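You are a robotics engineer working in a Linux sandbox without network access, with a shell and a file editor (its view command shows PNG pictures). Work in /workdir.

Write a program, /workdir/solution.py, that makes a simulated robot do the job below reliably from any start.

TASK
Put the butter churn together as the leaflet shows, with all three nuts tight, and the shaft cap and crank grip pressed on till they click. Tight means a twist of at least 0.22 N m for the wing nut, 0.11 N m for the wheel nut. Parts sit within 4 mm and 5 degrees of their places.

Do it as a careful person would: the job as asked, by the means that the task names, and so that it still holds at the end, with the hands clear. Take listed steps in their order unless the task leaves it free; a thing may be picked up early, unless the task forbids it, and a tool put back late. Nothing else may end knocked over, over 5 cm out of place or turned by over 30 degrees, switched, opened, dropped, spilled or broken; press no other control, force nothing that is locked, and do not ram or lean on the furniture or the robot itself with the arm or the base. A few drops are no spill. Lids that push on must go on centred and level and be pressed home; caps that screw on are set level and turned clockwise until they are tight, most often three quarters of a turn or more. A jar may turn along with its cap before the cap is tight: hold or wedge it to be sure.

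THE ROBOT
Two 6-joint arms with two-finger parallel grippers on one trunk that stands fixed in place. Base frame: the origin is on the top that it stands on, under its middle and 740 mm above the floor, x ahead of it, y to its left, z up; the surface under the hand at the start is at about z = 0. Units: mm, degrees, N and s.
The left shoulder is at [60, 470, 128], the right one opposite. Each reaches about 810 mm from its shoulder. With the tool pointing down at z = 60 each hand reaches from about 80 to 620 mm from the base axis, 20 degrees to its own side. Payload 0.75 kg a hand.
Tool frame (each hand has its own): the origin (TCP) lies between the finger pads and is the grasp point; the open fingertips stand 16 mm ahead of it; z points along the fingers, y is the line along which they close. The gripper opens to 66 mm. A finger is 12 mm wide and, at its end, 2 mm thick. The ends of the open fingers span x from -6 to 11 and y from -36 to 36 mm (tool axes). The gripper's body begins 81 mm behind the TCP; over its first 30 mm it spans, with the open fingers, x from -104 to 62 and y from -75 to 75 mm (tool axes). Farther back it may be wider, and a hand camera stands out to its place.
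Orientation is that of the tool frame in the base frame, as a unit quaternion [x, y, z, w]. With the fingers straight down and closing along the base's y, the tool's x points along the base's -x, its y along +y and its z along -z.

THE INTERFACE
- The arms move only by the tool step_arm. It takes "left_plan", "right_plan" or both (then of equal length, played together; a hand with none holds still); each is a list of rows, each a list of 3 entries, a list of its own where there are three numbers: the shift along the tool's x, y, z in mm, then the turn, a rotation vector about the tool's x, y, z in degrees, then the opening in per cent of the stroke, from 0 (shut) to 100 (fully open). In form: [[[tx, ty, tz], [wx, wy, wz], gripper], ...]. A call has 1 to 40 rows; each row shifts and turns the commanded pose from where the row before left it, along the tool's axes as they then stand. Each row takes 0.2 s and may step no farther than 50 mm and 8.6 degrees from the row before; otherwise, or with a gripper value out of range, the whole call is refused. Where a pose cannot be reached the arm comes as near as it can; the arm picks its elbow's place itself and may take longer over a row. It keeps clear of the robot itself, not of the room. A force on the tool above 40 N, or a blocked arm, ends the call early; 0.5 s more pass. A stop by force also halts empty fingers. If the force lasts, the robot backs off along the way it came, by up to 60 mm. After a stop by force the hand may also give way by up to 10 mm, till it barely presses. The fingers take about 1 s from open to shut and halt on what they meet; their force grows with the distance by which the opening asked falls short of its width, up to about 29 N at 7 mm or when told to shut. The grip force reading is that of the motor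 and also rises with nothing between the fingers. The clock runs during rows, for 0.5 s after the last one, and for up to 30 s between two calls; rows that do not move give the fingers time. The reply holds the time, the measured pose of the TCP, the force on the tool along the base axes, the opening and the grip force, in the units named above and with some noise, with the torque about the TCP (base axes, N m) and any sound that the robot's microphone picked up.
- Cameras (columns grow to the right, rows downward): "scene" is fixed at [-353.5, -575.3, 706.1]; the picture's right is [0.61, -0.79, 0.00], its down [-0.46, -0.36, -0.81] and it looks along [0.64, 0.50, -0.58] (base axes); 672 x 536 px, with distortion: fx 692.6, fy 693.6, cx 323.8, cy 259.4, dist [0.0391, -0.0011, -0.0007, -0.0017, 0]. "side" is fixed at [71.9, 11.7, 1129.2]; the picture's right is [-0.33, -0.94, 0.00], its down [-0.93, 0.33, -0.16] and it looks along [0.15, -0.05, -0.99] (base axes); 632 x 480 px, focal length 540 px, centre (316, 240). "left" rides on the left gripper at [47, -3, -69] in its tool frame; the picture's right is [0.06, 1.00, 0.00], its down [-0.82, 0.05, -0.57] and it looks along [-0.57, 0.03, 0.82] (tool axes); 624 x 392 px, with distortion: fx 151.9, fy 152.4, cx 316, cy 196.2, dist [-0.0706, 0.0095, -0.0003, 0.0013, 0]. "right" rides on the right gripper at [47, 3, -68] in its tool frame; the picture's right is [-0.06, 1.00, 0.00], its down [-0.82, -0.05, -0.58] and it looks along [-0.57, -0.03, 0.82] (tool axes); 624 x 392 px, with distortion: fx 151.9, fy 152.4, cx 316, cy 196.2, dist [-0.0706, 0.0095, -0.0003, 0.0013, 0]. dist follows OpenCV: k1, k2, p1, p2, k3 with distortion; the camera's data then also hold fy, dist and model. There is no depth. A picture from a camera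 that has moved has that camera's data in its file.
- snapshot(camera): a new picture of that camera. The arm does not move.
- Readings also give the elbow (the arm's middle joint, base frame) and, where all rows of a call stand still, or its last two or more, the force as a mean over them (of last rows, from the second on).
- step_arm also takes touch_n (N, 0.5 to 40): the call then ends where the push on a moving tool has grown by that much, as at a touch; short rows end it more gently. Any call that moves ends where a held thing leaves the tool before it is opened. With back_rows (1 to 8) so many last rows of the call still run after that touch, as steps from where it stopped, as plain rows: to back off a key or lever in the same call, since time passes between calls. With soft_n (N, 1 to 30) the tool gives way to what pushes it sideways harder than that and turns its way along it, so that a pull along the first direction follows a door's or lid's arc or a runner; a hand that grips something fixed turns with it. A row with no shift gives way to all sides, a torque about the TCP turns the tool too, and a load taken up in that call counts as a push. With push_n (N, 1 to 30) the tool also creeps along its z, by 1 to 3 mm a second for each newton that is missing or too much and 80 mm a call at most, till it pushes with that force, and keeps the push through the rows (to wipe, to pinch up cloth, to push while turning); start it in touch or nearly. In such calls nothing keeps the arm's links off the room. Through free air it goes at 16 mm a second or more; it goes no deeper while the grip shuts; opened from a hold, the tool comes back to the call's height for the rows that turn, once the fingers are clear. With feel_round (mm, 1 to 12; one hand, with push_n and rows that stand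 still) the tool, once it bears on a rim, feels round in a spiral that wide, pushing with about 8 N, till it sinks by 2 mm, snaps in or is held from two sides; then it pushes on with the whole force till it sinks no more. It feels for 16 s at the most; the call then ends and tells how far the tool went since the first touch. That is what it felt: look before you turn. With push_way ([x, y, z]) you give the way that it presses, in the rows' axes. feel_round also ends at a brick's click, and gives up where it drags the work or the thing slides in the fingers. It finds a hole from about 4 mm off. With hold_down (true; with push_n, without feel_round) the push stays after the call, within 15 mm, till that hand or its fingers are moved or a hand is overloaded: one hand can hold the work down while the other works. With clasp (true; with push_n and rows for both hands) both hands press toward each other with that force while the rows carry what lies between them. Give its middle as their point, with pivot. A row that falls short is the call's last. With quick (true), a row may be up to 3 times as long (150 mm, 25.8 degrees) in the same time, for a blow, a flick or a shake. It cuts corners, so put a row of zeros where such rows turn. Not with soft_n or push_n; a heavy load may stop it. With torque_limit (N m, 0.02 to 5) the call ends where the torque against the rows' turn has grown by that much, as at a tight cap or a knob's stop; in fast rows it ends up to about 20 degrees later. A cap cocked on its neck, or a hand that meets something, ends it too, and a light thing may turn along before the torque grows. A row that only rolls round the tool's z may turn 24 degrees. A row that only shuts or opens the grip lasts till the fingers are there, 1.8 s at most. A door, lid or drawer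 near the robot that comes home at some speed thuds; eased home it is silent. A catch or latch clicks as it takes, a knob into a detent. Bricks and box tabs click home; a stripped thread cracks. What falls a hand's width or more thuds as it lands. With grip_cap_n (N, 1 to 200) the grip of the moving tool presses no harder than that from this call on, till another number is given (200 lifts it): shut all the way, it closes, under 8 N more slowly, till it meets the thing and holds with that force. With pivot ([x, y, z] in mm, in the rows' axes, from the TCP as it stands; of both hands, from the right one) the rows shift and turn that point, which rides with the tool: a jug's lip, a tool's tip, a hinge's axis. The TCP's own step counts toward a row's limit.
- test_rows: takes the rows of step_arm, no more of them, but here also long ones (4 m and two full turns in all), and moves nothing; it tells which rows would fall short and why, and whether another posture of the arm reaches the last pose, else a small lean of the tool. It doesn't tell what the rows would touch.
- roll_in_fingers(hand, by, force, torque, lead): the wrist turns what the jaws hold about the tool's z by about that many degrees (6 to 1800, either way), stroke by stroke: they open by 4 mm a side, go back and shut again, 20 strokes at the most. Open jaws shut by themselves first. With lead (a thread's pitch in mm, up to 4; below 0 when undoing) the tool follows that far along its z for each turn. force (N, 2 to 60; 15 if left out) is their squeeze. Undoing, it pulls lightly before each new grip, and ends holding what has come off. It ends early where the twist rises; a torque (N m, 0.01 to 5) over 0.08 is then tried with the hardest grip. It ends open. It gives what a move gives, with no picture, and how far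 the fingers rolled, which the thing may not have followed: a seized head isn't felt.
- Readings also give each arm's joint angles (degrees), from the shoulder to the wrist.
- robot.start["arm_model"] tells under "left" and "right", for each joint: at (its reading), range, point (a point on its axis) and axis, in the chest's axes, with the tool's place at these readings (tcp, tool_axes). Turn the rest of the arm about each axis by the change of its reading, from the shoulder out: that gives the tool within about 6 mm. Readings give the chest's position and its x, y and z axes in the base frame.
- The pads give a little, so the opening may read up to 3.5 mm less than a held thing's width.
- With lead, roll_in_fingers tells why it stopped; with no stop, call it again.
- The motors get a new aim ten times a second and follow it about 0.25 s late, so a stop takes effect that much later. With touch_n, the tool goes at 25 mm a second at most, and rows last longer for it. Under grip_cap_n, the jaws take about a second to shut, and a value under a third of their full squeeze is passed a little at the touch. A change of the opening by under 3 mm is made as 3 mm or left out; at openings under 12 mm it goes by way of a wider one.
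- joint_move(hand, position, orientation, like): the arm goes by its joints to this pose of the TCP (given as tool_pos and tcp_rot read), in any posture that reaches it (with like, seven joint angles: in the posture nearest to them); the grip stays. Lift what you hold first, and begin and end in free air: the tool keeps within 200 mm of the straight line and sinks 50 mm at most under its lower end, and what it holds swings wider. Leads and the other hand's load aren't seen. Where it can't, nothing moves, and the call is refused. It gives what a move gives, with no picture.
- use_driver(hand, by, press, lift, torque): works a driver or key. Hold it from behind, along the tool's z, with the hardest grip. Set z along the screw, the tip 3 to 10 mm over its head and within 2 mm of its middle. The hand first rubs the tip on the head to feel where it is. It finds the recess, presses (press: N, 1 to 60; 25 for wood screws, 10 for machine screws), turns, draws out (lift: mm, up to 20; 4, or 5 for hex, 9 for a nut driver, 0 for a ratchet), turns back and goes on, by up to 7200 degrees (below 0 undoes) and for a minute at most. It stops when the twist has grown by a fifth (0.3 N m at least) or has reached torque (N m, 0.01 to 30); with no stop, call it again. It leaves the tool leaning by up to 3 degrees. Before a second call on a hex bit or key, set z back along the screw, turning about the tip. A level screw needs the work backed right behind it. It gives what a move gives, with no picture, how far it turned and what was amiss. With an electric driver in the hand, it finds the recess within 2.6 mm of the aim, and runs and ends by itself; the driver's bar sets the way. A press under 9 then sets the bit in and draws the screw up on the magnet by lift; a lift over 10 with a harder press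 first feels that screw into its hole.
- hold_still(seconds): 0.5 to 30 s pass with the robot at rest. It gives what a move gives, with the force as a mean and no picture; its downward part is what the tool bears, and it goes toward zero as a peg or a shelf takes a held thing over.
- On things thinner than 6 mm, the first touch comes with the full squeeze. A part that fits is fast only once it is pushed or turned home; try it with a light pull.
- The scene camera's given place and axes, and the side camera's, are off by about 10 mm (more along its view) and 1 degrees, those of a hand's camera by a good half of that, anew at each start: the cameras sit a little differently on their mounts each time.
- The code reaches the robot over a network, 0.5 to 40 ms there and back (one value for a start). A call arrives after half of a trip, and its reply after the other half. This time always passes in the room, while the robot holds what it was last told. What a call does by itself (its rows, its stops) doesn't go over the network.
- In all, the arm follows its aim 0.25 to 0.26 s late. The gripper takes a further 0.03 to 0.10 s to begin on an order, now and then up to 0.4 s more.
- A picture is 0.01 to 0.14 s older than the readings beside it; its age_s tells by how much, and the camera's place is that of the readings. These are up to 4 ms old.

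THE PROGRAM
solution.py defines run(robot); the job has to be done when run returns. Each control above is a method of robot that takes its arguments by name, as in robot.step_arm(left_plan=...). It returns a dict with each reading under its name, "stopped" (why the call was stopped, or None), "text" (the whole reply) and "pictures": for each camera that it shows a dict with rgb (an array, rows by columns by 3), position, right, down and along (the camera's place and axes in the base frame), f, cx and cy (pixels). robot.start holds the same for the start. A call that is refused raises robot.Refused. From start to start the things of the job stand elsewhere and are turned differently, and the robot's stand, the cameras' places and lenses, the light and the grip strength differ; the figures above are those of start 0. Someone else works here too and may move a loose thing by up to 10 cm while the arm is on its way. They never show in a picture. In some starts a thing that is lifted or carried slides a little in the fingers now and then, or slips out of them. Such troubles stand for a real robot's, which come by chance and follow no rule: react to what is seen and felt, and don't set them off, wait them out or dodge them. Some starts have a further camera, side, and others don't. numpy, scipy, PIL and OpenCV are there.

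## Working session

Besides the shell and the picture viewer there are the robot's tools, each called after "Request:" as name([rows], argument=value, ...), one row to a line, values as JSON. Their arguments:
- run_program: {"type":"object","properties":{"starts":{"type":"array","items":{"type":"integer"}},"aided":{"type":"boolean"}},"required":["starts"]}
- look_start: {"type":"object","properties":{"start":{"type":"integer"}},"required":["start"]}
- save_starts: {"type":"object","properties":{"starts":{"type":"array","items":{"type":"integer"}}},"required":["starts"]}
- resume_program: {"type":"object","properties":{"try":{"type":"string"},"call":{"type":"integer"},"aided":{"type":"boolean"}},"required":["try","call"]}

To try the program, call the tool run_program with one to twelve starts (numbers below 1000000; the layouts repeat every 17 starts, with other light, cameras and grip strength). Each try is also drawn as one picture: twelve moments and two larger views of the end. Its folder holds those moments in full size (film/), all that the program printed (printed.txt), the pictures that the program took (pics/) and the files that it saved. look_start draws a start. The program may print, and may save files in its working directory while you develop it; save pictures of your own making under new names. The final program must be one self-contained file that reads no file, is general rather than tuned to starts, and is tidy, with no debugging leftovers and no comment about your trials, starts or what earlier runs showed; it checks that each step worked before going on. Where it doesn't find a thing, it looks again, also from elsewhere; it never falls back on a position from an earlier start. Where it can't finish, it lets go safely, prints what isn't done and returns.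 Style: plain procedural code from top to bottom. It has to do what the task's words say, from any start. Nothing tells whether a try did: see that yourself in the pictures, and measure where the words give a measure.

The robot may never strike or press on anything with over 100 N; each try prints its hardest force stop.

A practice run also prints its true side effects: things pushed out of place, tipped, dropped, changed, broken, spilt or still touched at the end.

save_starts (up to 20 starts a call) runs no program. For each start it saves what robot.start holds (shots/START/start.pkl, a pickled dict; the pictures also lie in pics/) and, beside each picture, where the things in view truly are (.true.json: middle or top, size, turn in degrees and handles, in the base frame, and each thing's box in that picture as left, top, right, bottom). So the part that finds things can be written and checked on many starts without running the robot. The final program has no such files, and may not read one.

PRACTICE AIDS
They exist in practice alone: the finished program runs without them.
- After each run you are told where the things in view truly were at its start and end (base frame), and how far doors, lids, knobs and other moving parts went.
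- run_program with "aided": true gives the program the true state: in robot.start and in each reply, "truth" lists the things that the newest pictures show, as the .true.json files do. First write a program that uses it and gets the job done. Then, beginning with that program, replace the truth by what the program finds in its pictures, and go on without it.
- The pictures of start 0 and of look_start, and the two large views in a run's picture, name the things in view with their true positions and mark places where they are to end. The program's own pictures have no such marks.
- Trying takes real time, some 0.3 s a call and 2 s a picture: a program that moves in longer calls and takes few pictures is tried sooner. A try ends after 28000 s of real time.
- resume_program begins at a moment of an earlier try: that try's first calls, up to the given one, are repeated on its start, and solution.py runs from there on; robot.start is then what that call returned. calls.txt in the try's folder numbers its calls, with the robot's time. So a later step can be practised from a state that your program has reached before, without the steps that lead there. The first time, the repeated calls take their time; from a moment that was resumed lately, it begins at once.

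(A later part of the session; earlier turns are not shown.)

Request:
run_program(starts=[152,153,154,156,157,158,159,160,161,162,163,164], aided=true)

```text
start 152: the program ran to its end; ended at 2894 s after 1519 calls; force stops 0; side effects: none; picture: runs/057_start152/film.png
truly, at the start (base frame, mm): churn base middle [360.0, -46.0, 74.0], turned -101.0 degrees; churn jar middle [157.0, 115.0, 56.0], turned -47.0 degrees; churn shaft middle [400.0, 130.0, 83.0], turned -90.0 degrees; churn paddle middle [484.0, 260.0, 15.0], turned -160.0 degrees; churn paddle middle [634.0, 282.0, 15.0], turned -117.0 degrees; seal ring middle [343.0, 438.0, 7.0], turned -66.0 degrees; churn lid middle [295.0, -262.0, 28.0], turned -92.0 degrees; small pinion middle [410.0, -204.0, 8.0], turned -165.0 degrees; spacer bush middle [451.0, -260.0, 6.0], turned 79.0 degrees; crank wheel middle [353.0, -432.0, 14.0], turned -113.0 degrees; cork stopper middle [149.0, -183.0, 13.0], turned 67.0 degrees; wing nut middle [554.0, -367.0, 8.0], turned 130.0 degrees; wing nut middle [403.0, -563.0, 8.0], turned 107.0 degrees; shaft cap middle [257.0, 216.0, 8.0], turned -51.0 degrees; wheel nut middle [145.0, -281.0, 11.0], turned -155.0 degrees; crank grip middle [205.0, -78.0, 10.0], turned -80.0 degrees
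truly, at the end (base frame, mm): churn base middle [327.0, -117.0, 74.0], turned -123.0 degrees; churn jar middle [328.0, -117.0, 66.0], turned -13.0 degrees; churn shaft middle [327.0, -117.0, 96.0], turned -112.0 degrees; churn paddle middle [327.0, -117.0, 62.0], turned 158.0 degrees; churn paddle middle [326.0, -117.0, 92.0], turned 158.0 degrees; seal ring middle [328.0, -117.0, 118.0], turned -31.0 degrees; churn lid middle [329.0, -119.0, 152.0], turned -122.0 degrees; small pinion middle [326.0, -117.0, 159.0], turned -25.0 degrees; spacer bush middle [369.0, -144.0, 145.0], turned 81.0 degrees; crank wheel middle [369.0, -145.0, 165.0], turned 74.0 degrees; cork stopper middle [298.0, -100.0, 140.0], turned -34.0 degrees; wing nut middle [366.0, -56.0, 149.0], turned 106.0 degrees; wing nut middle [287.0, -177.0, 149.0], turned 176.0 degrees; shaft cap middle [326.0, -117.0, 175.0], turned 74.0 degrees; wheel nut middle [369.0, -144.0, 183.0], turned -17.0 degrees; crank grip middle [377.0, -117.0, 188.0], turned 164.0 degrees
Trying again: the wing nut has slid in the fingers
Trying again: the wheel nut has slipped out of the fingers
DONE clock 2894 cpu 191 real 2311

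start 153: the program ran to its end; ended at 2683 s after 1510 calls; force stops 0; side effects: none; picture: runs/057_start153/film.png
truly, at the start (base frame, mm): churn base middle [366.0, 4.0, 74.0], turned -93.0 degrees; churn jar middle [366.0, 247.0, 56.0], turned -88.0 degrees; churn shaft middle [450.0, 180.0, 83.0], turned -90.0 degrees; churn paddle middle [484.0, 286.0, 15.0], turned -94.0 degrees; churn paddle middle [241.0, 400.0, 15.0], turned 36.0 degrees; seal ring middle [211.0, 155.0, 7.0], turned 3.0 degrees; churn lid middle [405.0, -249.0, 28.0], turned -103.0 degrees; small pinion middle [362.0, -447.0, 8.0], turned 126.0 degrees; spacer bush middle [532.0, -290.0, 6.0], turned 29.0 degrees; crank wheel middle [112.0, -107.0, 14.0], turned -29.0 degrees; cork stopper middle [478.0, 54.0, 13.0], turned -3.0 degrees; wing nut middle [475.0, 111.0, 8.0], turned 164.0 degrees; wing nut middle [178.0, -346.0, 8.0], turned 129.0 degrees; shaft cap middle [256.0, -29.0, 8.0], turned -74.0 degrees; wheel nut middle [349.0, -382.0, 11.0], turned 96.0 degrees; crank grip middle [409.0, 146.0, 10.0], turned -95.0 degrees
truly, at the end (base frame, mm): churn base middle [311.0, 122.0, 74.0], turned -65.0 degrees; churn jar middle [310.0, 121.0, 66.0], turned -117.0 degrees; churn shaft middle [311.0, 122.0, 96.0], turned -102.0 degrees; churn paddle middle [311.0, 122.0, 92.0], turned -104.0 degrees; churn paddle middle [310.0, 121.0, 62.0], turned -14.0 degrees; seal ring middle [310.0, 121.0, 118.0], turned 6.0 degrees; churn lid middle [314.0, 124.0, 152.0], turned -66.0 degrees; small pinion middle [311.0, 122.0, 159.0], turned -112.0 degrees; spacer bush middle [358.0, 144.0, 145.0], turned 161.0 degrees; crank wheel middle [358.0, 144.0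, 164.0], turned 130.0 degrees; cork stopper middle [281.0, 109.0, 140.0], turned 60.0 degrees; wing nut middle [341.0, 56.0, 149.0], turned 111.0 degrees; wing nut middle [281.0, 187.0, 149.0], turned 27.0 degrees; shaft cap middle [311.0, 122.0, 175.0], turned -56.0 degrees; wheel nut middle [358.0, 144.0, 183.0], turned -49.0 degrees; crank grip middle [339.0, 166.0, 188.0], turned 43.0 degrees
Trying again: the wing nut has slid in the fingers
DONE clock 2683 cpu 163 real 2355

start 154: the program ran to its end; ended at 3136 s after 1715 calls; force stops 0; side effects: none; picture: runs/057_start154/film.png
truly, at the start (base frame, mm): churn base middle [322.0, 83.0, 74.0], turned -91.0 degrees; churn jar middle [165.0, 25.0, 56.0], turned 11.0 degrees; churn shaft middle [400.0, 230.0, 83.0], turned -90.0 degrees; churn paddle middle [415.0, 349.0, 15.0], turned -83.0 degrees; churn paddle middle [120.0, 182.0, 15.0], turned 112.0 degrees; seal ring middle [330.0, 479.0, 7.0], turned -18.0 degrees; churn lid middle [215.0, -184.0, 28.0], turned -122.0 degrees; small pinion middle [454.0, 59.0, 8.0], turned 6.0 degrees; spacer bush middle [322.0, -406.0, 6.0], turned -164.0 degrees; crank wheel middle [392.0, -262.0, 14.0], turned -150.0 degrees; cork stopper middle [319.0, 228.0, 13.0], turned 66.0 degrees; wing nut middle [408.0, -129.0, 8.0], turned 61.0 degrees; wing nut middle [503.0, -363.0, 8.0], turned -71.0 degrees; shaft cap middle [437.0, 121.0, 8.0], turned 0.0 degrees; wheel nut middle [490.0, -255.0, 11.0], turned 15.0 degrees; crank grip middle [419.0, -55.0, 10.0], turned 168.0 degrees
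truly, at the end (base frame, mm): churn base middle [313.0, 99.0, 74.0], turned -86.0 degrees; churn jar middle [313.0, 99.0, 66.0], turned 11.0 degrees; churn shaft middle [312.0, 100.0, 96.0], turned -115.0 degrees; churn paddle middle [312.0, 100.0, 62.0], turned -115.0 degrees; churn paddle middle [312.0, 99.0, 92.0], turned 155.0 degrees; seal ring middle [312.0, 98.0, 118.0], turned -63.0 degrees; churn lid middle [316.0, 100.0, 152.0], turned -86.0 degrees; small pinion middle [312.0, 100.0, 159.0], turned 166.0 degrees; spacer bush middle [363.0, 104.0, 145.0], turned -50.0 degrees; crank wheel middle [364.0, 104.0, 165.0], turned -76.0 degrees; cork stopper middle [279.0, 97.0, 140.0], turned 38.0 degrees; wing nut middle [319.0, 27.0, 149.0], turned 95.0 degrees; wing nut middle [308.0, 170.0, 149.0], turned 26.0 degrees; shaft cap middle [312.0, 100.0, 175.0], turned -35.0 degrees; wheel nut middle [364.0, 103.0, 183.0], turned -103.0 degrees; crank grip middle [371.0, 76.0, 188.0], turned 176.0 degrees
Trying again: the pinion is not where it was
Trying again: the wing nut has slipped out of the fingers
Trying again: the wheel has slipped out of the fingers
Trying again: the wheel has slipped out of the fingers
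DONE clock 3136 cpu 245 real 2481

start 156: the program ran to its end; ended at 4215 s after 2021 calls; force stops 0; side effects: none; picture: runs/057_start156/film.png
truly, at the start (base frame, mm): churn base middle [345.0, 8.0, 74.0], turned 163.0 degrees; churn jar middle [234.0, 219.0, 56.0], turned 54.0 degrees; churn shaft middle [450.0, 180.0, 83.0], turned -90.0 degrees; churn paddle middle [385.0, 270.0, 15.0], turned -170.0 degrees; churn paddle middle [687.0, 360.0, 15.0], turned -118.0 degrees; seal ring middle [446.0, 506.0, 7.0], turned -11.0 degrees; churn lid middle [359.0, -189.0, 28.0], turned -87.0 degrees; small pinion middle [395.0, -498.0, 8.0], turned 93.0 degrees; spacer bush middle [610.0, -447.0, 6.0], turned 155.0 degrees; crank wheel middle [183.0, -215.0, 14.0], turned -62.0 degrees; cork stopper middle [314.0, -309.0, 13.0], turned 13.0 degrees; wing nut middle [292.0, -364.0, 8.0], turned 102.0 degrees; wing nut middle [638.0, -345.0, 8.0], turned 174.0 degrees; shaft cap middle [494.0, 277.0, 8.0], turned -179.0 degrees; wheel nut middle [448.0, -333.0, 11.0], turned 69.0 degrees; crank grip middle [145.0, -26.0, 10.0], turned -14.0 degrees
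truly, at the end (base frame, mm): 
Trying again: the pinion has slipped out of the fingers
Trying again: the pinion is not to be found
Trying again: the pinion cannot be made out
Trying again: the pinion cannot be made out
Trying again: the pinion cannot be made out
Trying again: the pinion cannot be made out
Trying again: the pinion cannot be made out
Trying again: the pinion cannot be made out
Trying again: the pinion cannot be made out
Trying again: the pinion cannot be made out
Trying again: the pinion cannot be made out
FAILED 12 the pinion Trouble('the pinion cannot be made out')

start 157: the program ran to its end; ended at 2953 s after 1564 calls; force stops 0; side effects: none; picture: runs/057_start157/film.png
truly, at the start (base frame, mm): churn base middle [274.0, 61.0, 74.0], turned -74.0 degrees; churn jar middle [274.0, 255.0, 56.0], turned 67.0 degrees; churn shaft middle [400.0, 230.0, 83.0], turned -90.0 degrees; churn paddle middle [462.0, 350.0, 15.0], turned -98.0 degrees; churn paddle middle [527.0, 541.0, 15.0], turned -152.0 degrees; seal ring middle [289.0, 564.0, 7.0], turned -7.0 degrees; churn lid middle [181.0, -174.0, 28.0], turned -86.0 degrees; small pinion middle [378.0, -280.0, 8.0], turned 135.0 degrees; spacer bush middle [380.0, -160.0, 6.0], turned 61.0 degrees; crank wheel middle [271.0, -357.0, 14.0], turned 99.0 degrees; cork stopper middle [71.0, 157.0, 13.0], turned -52.0 degrees; wing nut middle [127.0, 53.0, 8.0], turned 42.0 degrees; wing nut middle [450.0, -125.0, 8.0], turned 84.0 degrees; shaft cap middle [318.0, 473.0, 8.0], turned 149.0 degrees; wheel nut middle [425.0, 42.0, 11.0], turned -177.0 degrees; crank grip middle [470.0, 237.0, 10.0], turned 132.0 degrees
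truly, at the end (base frame, mm): churn base middle [248.0, 75.0, 74.0], turned -76.0 degrees; churn jar middle [248.0, 74.0, 66.0], turned 53.0 degrees; churn shaft middle [248.0, 74.0, 96.0], turned -105.0 degrees; churn paddle middle [248.0, 75.0, 62.0], turned -105.0 degrees; churn paddle middle [248.0, 74.0, 92.0], turned 165.0 degrees; seal ring middle [247.0, 73.0, 118.0], turned -95.0 degrees; churn lid middle [252.0, 75.0, 152.0], turned -77.0 degrees; small pinion middle [248.0, 74.0, 159.0], turned 177.0 degrees; crank wheel middle [299.0, 87.0, 165.0], turned -78.0 degrees; cork stopper middle [217.0, 66.0, 140.0], turned 54.0 degrees; wing nut middle [266.0, 5.0, 149.0], turned -103.0 degrees; wing nut middle [231.0, 145.0, 149.0], turned 10.0 degrees; shaft cap middle [249.0, 74.0, 175.0], turned 76.0 degrees; wheel nut middle [299.0, 86.0, 183.0], turned -23.0 degrees; crank grip middle [304.0, 58.0, 188.0], turned -99.0 degrees
DONE clock 2953 cpu 241 real 2309

start 158: the program ran to its end; ended at 2776 s after 1452 calls; force stops 0; side effects: none; picture: runs/057_start158/film.png
truly, at the start (base frame, mm): churn base middle [290.0, 0.0, 74.0], turned -81.0 degrees; churn jar middle [99.0, 176.0, 56.0], turned -91.0 degrees; churn shaft middle [350.0, 180.0, 83.0], turned -90.0 degrees; churn paddle middle [301.0, 447.0, 15.0], turned 84.0 degrees; churn paddle middle [543.0, 333.0, 15.0], turned -63.0 degrees; seal ring middle [329.0, 291.0, 7.0], turned 174.0 degrees; churn lid middle [35.0, -187.0, 28.0], turned -101.0 degrees; small pinion middle [312.0, -444.0, 8.0], turned 159.0 degrees; spacer bush middle [377.0, -438.0, 6.0], turned -175.0 degrees; crank wheel middle [308.0, -291.0, 14.0], turned 164.0 degrees;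 cork stopper middle [418.0, -37.0, 13.0], turned -137.0 degrees; wing nut middle [369.0, -204.0, 8.0], turned -95.0 degrees; wing nut middle [175.0, -162.0, 8.0], turned -156.0 degrees; shaft cap middle [115.0, -50.0, 8.0], turned 108.0 degrees; wheel nut middle [416.0, -173.0, 11.0], turned -54.0 degrees; crank grip middle [175.0, -74.0, 10.0], turned -76.0 degrees
truly, at the end (base frame, mm): churn base middle [257.0, 83.0, 74.0], turned -72.0 degrees; churn jar middle [258.0, 81.0, 66.0], turned -89.0 degrees; churn paddle middle [257.0, 81.0, 92.0], turned -17.0 degrees; churn paddle middle [258.0, 81.0, 62.0], turned 163.0 degrees; seal ring middle [259.0, 81.0, 118.0], turned 145.0 degrees; churn lid middle [261.0, 83.0, 152.0], turned -72.0 degrees; small pinion middle [257.0, 82.0, 159.0], turned -18.0 degrees; crank wheel middle [306.0, 98.0, 165.0], turned 82.0 degrees; cork stopper middle [226.0, 72.0, 140.0], turned -152.0 degrees; wing nut middle [235.0, 151.0, 149.0], turned -173.0 degrees; wing nut middle [280.0, 14.0, 149.0], turned -89.0 degrees; shaft cap middle [257.0, 82.0, 175.0], turned 124.0 degrees; wheel nut middle [306.0, 98.0, 183.0], turned 141.0 degrees; crank grip middle [310.0, 127.0, 188.0], turned -61.0 degrees; poaching cup middle [290.0, 835.0, 24.0], turned -10.0 degrees
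DONE clock 2776 cpu 145 real 2170

start 159: the program ran to its end; ended at 2583 s after 1332 calls; force stops 0; side effects: none; picture: runs/057_start159/film.png
truly, at the start (base frame, mm): churn base middle [280.0, 46.0, 74.0], turned -102.0 degrees; churn jar middle [217.0, 312.0, 56.0], turned -160.0 degrees; churn shaft middle [400.0, 230.0, 83.0], turned -90.0 degrees; churn paddle middle [525.0, 361.0, 15.0], turned 2.0 degrees; churn paddle middle [378.0, 546.0, 15.0], turned -142.0 degrees; seal ring middle [232.0, 497.0, 7.0], turned -160.0 degrees; churn lid middle [304.0, -165.0, 28.0], turned -90.0 degrees; small pinion middle [157.0, -138.0, 8.0], turned -92.0 degrees; spacer bush middle [421.0, -328.0, 6.0], turned -63.0 degrees; crank wheel middle [94.0, -300.0, 14.0], turned 32.0 degrees; cork stopper middle [143.0, 186.0, 13.0], turned 117.0 degrees; wing nut middle [97.0, 69.0, 8.0], turned -164.0 degrees; wing nut middle [340.0, -335.0, 8.0], turned 39.0 degrees; shaft cap middle [444.0, 123.0, 8.0], turned 149.0 degrees; wheel nut middle [547.0, -219.0, 11.0], turned 82.0 degrees; crank grip middle [425.0, -1.0, 10.0], turned -160.0 degrees
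truly, at the end (base frame, mm): churn base middle [273.0, 69.0, 74.0], turned -94.0 degrees; churn jar middle [273.0, 68.0, 66.0], turned 155.0 degrees; churn shaft middle [272.0, 68.0, 96.0], turned -103.0 degrees; churn paddle middle [272.0, 68.0, 62.0], turned 165.0 degrees; churn paddle middle [272.0, 68.0, 92.0], turned 166.0 degrees; seal ring middle [273.0, 67.0, 118.0], turned -160.0 degrees; churn lid middle [275.0, 68.0, 152.0], turned -94.0 degrees; small pinion middle [272.0, 69.0, 159.0], turned -6.0 degrees; crank wheel middle [323.0, 65.0, 164.0], turned -78.0 degrees; cork stopper middle [239.0, 71.0, 140.0], turned -153.0 degrees; wing nut middle [267.0, -3.0, 149.0], turned -128.0 degrees; wing nut middle [278.0, 141.0, 149.0], turned 17.0 degrees; shaft cap middle [272.0, 69.0, 175.0], turned 119.0 degrees; wheel nut middle [323.0, 64.0, 183.0], turned 24.0 degrees; crank grip middle [329.0, 37.0, 188.0], turned 0.0 degrees
DONE clock 2583 cpu 144 real 2013

start 160: the program ran to its end; ended at 4876 s after 2506 calls; force stops 0; side effects: none; picture: runs/057_start160/film.png
truly, at the start (base frame, mm): churn base middle [425.0, 88.0, 74.0], turned 85.0 degrees; churn jar middle [230.0, 272.0, 56.0], turned 76.0 degrees; churn shaft middle [450.0, 230.0, 83.0], turned -90.0 degrees; churn paddle middle [541.0, 270.0, 15.0], turned -12.0 degrees; churn paddle middle [484.0, 417.0, 15.0], turned 143.0 degrees; seal ring middle [312.0, 461.0, 7.0], turned -87.0 degrees; churn lid middle [353.0, -148.0, 28.0], turned -86.0 degrees; small pinion middle [241.0, -258.0, 8.0], turned -143.0 degrees; spacer bush middle [395.0, -311.0, 6.0], turned 108.0 degrees; crank wheel middle [288.0, -359.0, 14.0], turned -169.0 degrees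; cork stopper middle [285.0, 22.0, 13.0], turned -16.0 degrees; wing nut middle [502.0, -81.0, 8.0], turned -168.0 degrees; wing nut middle [463.0, -203.0, 8.0], turned 175.0 degrees; shaft cap middle [306.0, 100.0, 8.0], turned -34.0 degrees; wheel nut middle [542.0, -311.0, 11.0], turned 43.0 degrees; crank grip middle [152.0, -25.0, 10.0], turned -67.0 degrees
truly, at the end (base frame, mm): churn base middle [333.0, 125.0, 74.0], turned 110.0 degrees; churn jar middle [332.0, 124.0, 66.0], turned 62.0 degrees; churn shaft middle [332.0, 125.0, 96.0], turned -118.0 degrees; churn paddle middle [332.0, 124.0, 62.0], turned -117.0 degrees; churn paddle middle [332.0, 125.0, 92.0], turned 60.0 degrees; seal ring middle [332.0, 123.0, 118.0], turned -132.0 degrees; churn lid middle [335.0, 126.0, 152.0], turned -70.0 degrees; small pinion middle [332.0, 125.0, 159.0], turned -36.0 degrees; spacer bush middle [380.0, 143.0, 145.0], turned -158.0 degrees; crank wheel middle [379.0, 143.0, 165.0], turned -35.0 degrees; cork stopper middle [301.0, 114.0, 140.0], turned 61.0 degrees; wing nut middle [308.0, 193.0, 149.0], turned 15.0 degrees; wing nut middle [358.0, 58.0, 149.0], turned 91.0 degrees; shaft cap middle [332.0, 125.0, 175.0], turned -22.0 degrees; wheel nut middle [380.0, 143.0, 183.0], turned 18.0 degrees; crank grip middle [356.0, 85.0, 149.0], turned -69.0 degrees
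Trying again: the lid has slipped out of the fingers
Trying again: the lid has slipped out of the fingers
Trying again: the fingers have not got hold of the wing nut
Trying again: the grip does not sit in its place
Trying again: the grip does not sit in its place
Trying again: the grip cannot be made out
Trying again: the grip cannot be made out
Trying again: the grip cannot be made out
Trying again: the grip cannot be made out
Trying again: the grip cannot be made out
Trying again: the grip cannot be made out
Trying again: the grip cannot be made out
Trying again: the grip is not where it was
Trying again: the grip is not where it was
FAILED 17 the grip Trouble('the grip is not where it was')

start 161: the program ran to its end; ended at 4172 s after 2311 calls; force stops 0; side effects: none; picture: runs/057_start161/film.png
truly, at the start (base frame, mm): churn base middle [320.0, -46.0, 74.0], turned -89.0 degrees; churn jar middle [303.0, 142.0, 56.0], turned -174.0 degrees; churn shaft middle [400.0, 130.0, 83.0], turned -90.0 degrees; churn paddle middle [289.0, 365.0, 15.0], turned 125.0 degrees; churn paddle middle [440.0, 322.0, 15.0], turned 149.0 degrees; seal ring middle [120.0, 146.0, 7.0], turned -3.0 degrees; churn lid middle [100.0, -265.0, 28.0], turned -176.0 degrees; small pinion middle [414.0, -403.0, 8.0], turned -137.0 degrees; spacer bush middle [458.0, -268.0, 6.0], turned -93.0 degrees; crank wheel middle [300.0, -217.0, 14.0], turned -113.0 degrees; cork stopper middle [393.0, -201.0, 13.0], turned -33.0 degrees; wing nut middle [91.0, -32.0, 8.0], turned -45.0 degrees; wing nut middle [443.0, 57.0, 8.0], turned -83.0 degrees; shaft cap middle [152.0, -35.0, 8.0], turned 137.0 degrees; wheel nut middle [407.0, -519.0, 11.0], turned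 162.0 degrees; crank grip middle [191.0, -116.0, 10.0], turned 2.0 degrees
truly, at the end (base frame, mm): churn base middle [268.0, 83.0, 74.0], turned -70.0 degrees; churn jar middle [268.0, 83.0, 66.0], turned 175.0 degrees; churn paddle middle [267.0, 83.0, 92.0], turned -62.0 degrees; churn paddle middle [268.0, 83.0, 62.0], turned -62.0 degrees; seal ring middle [268.0, 82.0, 118.0], turned 22.0 degrees; churn lid middle [270.0, 84.0, 152.0], turned -70.0 degrees; small pinion middle [267.0, 82.0, 159.0], turned -81.0 degrees; spacer bush middle [315.0, 100.0, 145.0], turned 58.0 degrees; crank wheel middle [315.0, 100.0, 164.0], turned 103.0 degrees; cork stopper middle [236.0, 72.0, 140.0], turned -48.0 degrees; wing nut middle [243.0, 150.0, 149.0], turned -171.0 degrees; wing nut middle [293.0, 15.0, 149.0], turned -88.0 degrees; shaft cap middle [267.0, 82.0, 175.0], turned 5.0 degrees; wheel nut middle [315.0, 100.0, 183.0], turned 72.0 degrees; crank grip middle [309.0, 128.0, 188.0], turned 170.0 degrees; poaching cup middle [340.0, 785.0, 24.0], turned -10.0 degrees
Trying again: the grip does not sit in its place
Trying again: the grip does not sit in its place
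Trying again: the grip has not clicked
Trying again: the grip has not clicked
Trying again: the grip has not clicked
Trying again: the grip has not clicked
Trying again: the grip has not clicked
Trying again: the grip has to be put on anew
DONE clock 4172 cpu 343 real 3278

start 162: the program ran to its end; ended at 2951 s after 1608 calls; force stops 0; side effects: none; picture: runs/057_start162/film.png
truly, at the start (base frame, mm): churn base middle [330.0, 13.0, 74.0], turned -93.0 degrees; churn jar middle [329.0, 239.0, 56.0], turned -6.0 degrees; churn shaft middle [450.0, 180.0, 83.0], turned -90.0 degrees; churn paddle middle [545.0, 288.0, 15.0], turned -66.0 degrees; churn paddle middle [499.0, 448.0, 15.0], turned 19.0 degrees; seal ring middle [338.0, 422.0, 7.0], turned 133.0 degrees; churn lid middle [302.0, -211.0, 28.0], turned -90.0 degrees; small pinion middle [418.0, -346.0, 8.0], turned 45.0 degrees; spacer bush middle [430.0, -228.0, 6.0], turned 157.0 degrees; crank wheel middle [609.0, -457.0, 14.0], turned 40.0 degrees; cork stopper middle [221.0, 174.0, 13.0], turned 16.0 degrees; wing nut middle [448.0, -28.0, 8.0], turned 122.0 degrees; wing nut middle [511.0, -425.0, 8.0], turned 8.0 degrees; shaft cap middle [200.0, 292.0, 8.0], turned -69.0 degrees; wheel nut middle [594.0, -308.0, 11.0], turned -77.0 degrees; crank grip middle [130.0, -68.0, 10.0], turned 177.0 degrees
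truly, at the end (base frame, mm): churn base middle [295.0, 97.0, 74.0], turned -72.0 degrees; churn jar middle [295.0, 96.0, 66.0], turned -33.0 degrees; churn shaft middle [295.0, 97.0, 96.0], turned -115.0 degrees; churn paddle middle [295.0, 96.0, 62.0], turned -115.0 degrees; churn paddle middle [295.0, 97.0, 92.0], turned -24.0 degrees; seal ring middle [295.0, 95.0, 118.0], turned 88.0 degrees; churn lid middle [299.0, 99.0, 152.0], turned -72.0 degrees; small pinion middle [295.0, 96.0, 159.0], turned 151.0 degrees; crank wheel middle [344.0, 113.0, 165.0], turned 96.0 degrees; cork stopper middle [264.0, 87.0, 140.0], turned 91.0 degrees; wing nut middle [318.0, 29.0, 149.0], turned 105.0 degrees; wing nut middle [273.0, 166.0, 149.0], turned -163.0 degrees; shaft cap middle [295.0, 97.0, 175.0], turned -69.0 degrees; wheel nut middle [344.0, 113.0, 183.0], turned 82.0 degrees; crank grip middle [341.0, 141.0, 188.0], turned -7.0 degrees
Trying again: the wing nut has slid in the fingers
DONE clock 2952 cpu 209 real 2293

start 163: the program ran to its end; ended at 2831 s after 1512 calls; force stops 0; side effects: none; picture: runs/057_start163/film.png
truly, at the start (base frame, mm): churn base middle [301.0, 55.0, 74.0], turned -90.0 degrees; churn jar middle [143.0, 214.0, 56.0], turned -127.0 degrees; churn shaft middle [400.0, 230.0, 83.0], turned -90.0 degrees; churn paddle middle [424.0, 323.0, 15.0], turned -173.0 degrees; churn paddle middle [542.0, 481.0, 15.0], turned -96.0 degrees; seal ring middle [238.0, 464.0, 7.0], turned -114.0 degrees; churn lid middle [181.0, -219.0, 28.0], turned 101.0 degrees; small pinion middle [517.0, -230.0, 8.0], turned 139.0 degrees; spacer bush middle [463.0, -183.0, 6.0], turned 35.0 degrees; crank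 wheel middle [324.0, -475.0, 14.0], turned -88.0 degrees; cork stopper middle [313.0, -153.0, 13.0], turned 122.0 degrees; wing nut middle [473.0, -93.0, 8.0], turned 156.0 degrees; wing nut middle [396.0, 113.0, 8.0], turned 100.0 degrees; shaft cap middle [465.0, 109.0, 8.0], turned -100.0 degrees; wheel nut middle [452.0, -231.0, 11.0], turned -71.0 degrees; crank grip middle [311.0, 269.0, 10.0], turned 43.0 degrees
truly, at the end (base frame, mm): churn base middle [291.0, 90.0, 74.0], turned -79.0 degrees; churn jar middle [291.0, 89.0, 66.0], turned -139.0 degrees; churn shaft middle [291.0, 89.0, 96.0], turned -121.0 degrees; churn paddle middle [291.0, 89.0, 92.0], turned 149.0 degrees; churn paddle middle [291.0, 89.0, 62.0], turned 149.0 degrees; seal ring middle [291.0, 88.0, 118.0], turned -127.0 degrees; churn lid middle [295.0, 91.0, 152.0], turned -79.0 degrees; small pinion middle [291.0, 90.0, 159.0], turned 137.0 degrees; spacer bush middle [342.0, 100.0, 145.0], turned -155.0 degrees; crank wheel middle [342.0, 99.0, 165.0], turned 113.0 degrees; cork stopper middle [259.0, 84.0, 140.0], turned -101.0 degrees; wing nut middle [305.0, 19.0, 149.0], turned -67.0 degrees; wing nut middle [277.0, 160.0, 149.0], turned -157.0 degrees; shaft cap middle [291.0, 90.0, 175.0], turned -84.0 degrees; wheel nut middle [342.0, 100.0, 183.0], turned 167.0 degrees; crank grip middle [331.0, 126.0, 188.0], turned -2.0 degrees
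Trying again: the lid is not where it was
DONE clock 2831 cpu 199 real 2314

start 164: the program ran to its end; ended at 2917 s after 1597 calls; force stops 0; side effects: none; picture: runs/057_start164/film.png
truly, at the start (base frame, mm): churn base middle [410.0, 31.0, 74.0], turned -34.0 degrees; churn jar middle [177.0, 107.0, 56.0], turned -80.0 degrees; churn shaft middle [450.0, 180.0, 83.0], turned -90.0 degrees; churn paddle middle [489.0, 402.0, 15.0], turned -82.0 degrees; churn paddle middle [398.0, 274.0, 15.0], turned 169.0 degrees; seal ring middle [215.0, 397.0, 7.0], turned 111.0 degrees; churn lid middle [402.0, -261.0, 28.0], turned -77.0 degrees; small pinion middle [271.0, -158.0, 8.0], turned -90.0 degrees; spacer bush middle [539.0, -443.0, 6.0], turned 167.0 degrees; crank wheel middle [569.0, -306.0, 14.0], turned -41.0 degrees; cork stopper middle [317.0, 236.0, 13.0], turned -98.0 degrees; wing nut middle [129.0, -219.0, 8.0], turned -56.0 degrees; wing nut middle [663.0, -372.0, 8.0], turned 134.0 degrees; shaft cap middle [522.0, 265.0, 8.0], turned 173.0 degrees; wheel nut middle [502.0, -132.0, 11.0], turned 107.0 degrees; crank grip middle [172.0, -101.0, 10.0], turned -97.0 degrees
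truly, at the end (base frame, mm): churn base middle [325.0, 125.0, 74.0], turned -47.0 degrees; churn jar middle [325.0, 123.0, 66.0], turned -65.0 degrees; churn shaft middle [324.0, 124.0, 96.0], turned -119.0 degrees; churn paddle middle [324.0, 124.0, 92.0], turned -119.0 degrees; churn paddle middle [325.0, 124.0, 62.0], turned 151.0 degrees; seal ring middle [325.0, 122.0, 118.0], turned 144.0 degrees; churn lid middle [326.0, 127.0, 152.0], turned -47.0 degrees; small pinion middle [324.0, 124.0, 159.0], turned -124.0 degrees; spacer bush middle [361.0, 160.0, 145.0], turned -66.0 degrees; crank wheel middle [361.0, 159.0, 165.0], turned 136.0 degrees; cork stopper middle [299.0, 103.0, 140.0], turned 175.0 degrees; wing nut middle [374.0, 72.0, 149.0], turned -78.0 degrees; wing nut middle [276.0, 178.0, 149.0], turned 6.0 degrees; shaft cap middle [323.0, 125.0, 175.0], turned 115.0 degrees; wheel nut middle [361.0, 160.0, 183.0], turned -142.0 degrees; crank grip middle [340.0, 179.0, 188.0], turned 53.0 degrees
DONE clock 2917 cpu 206 real 2300
```

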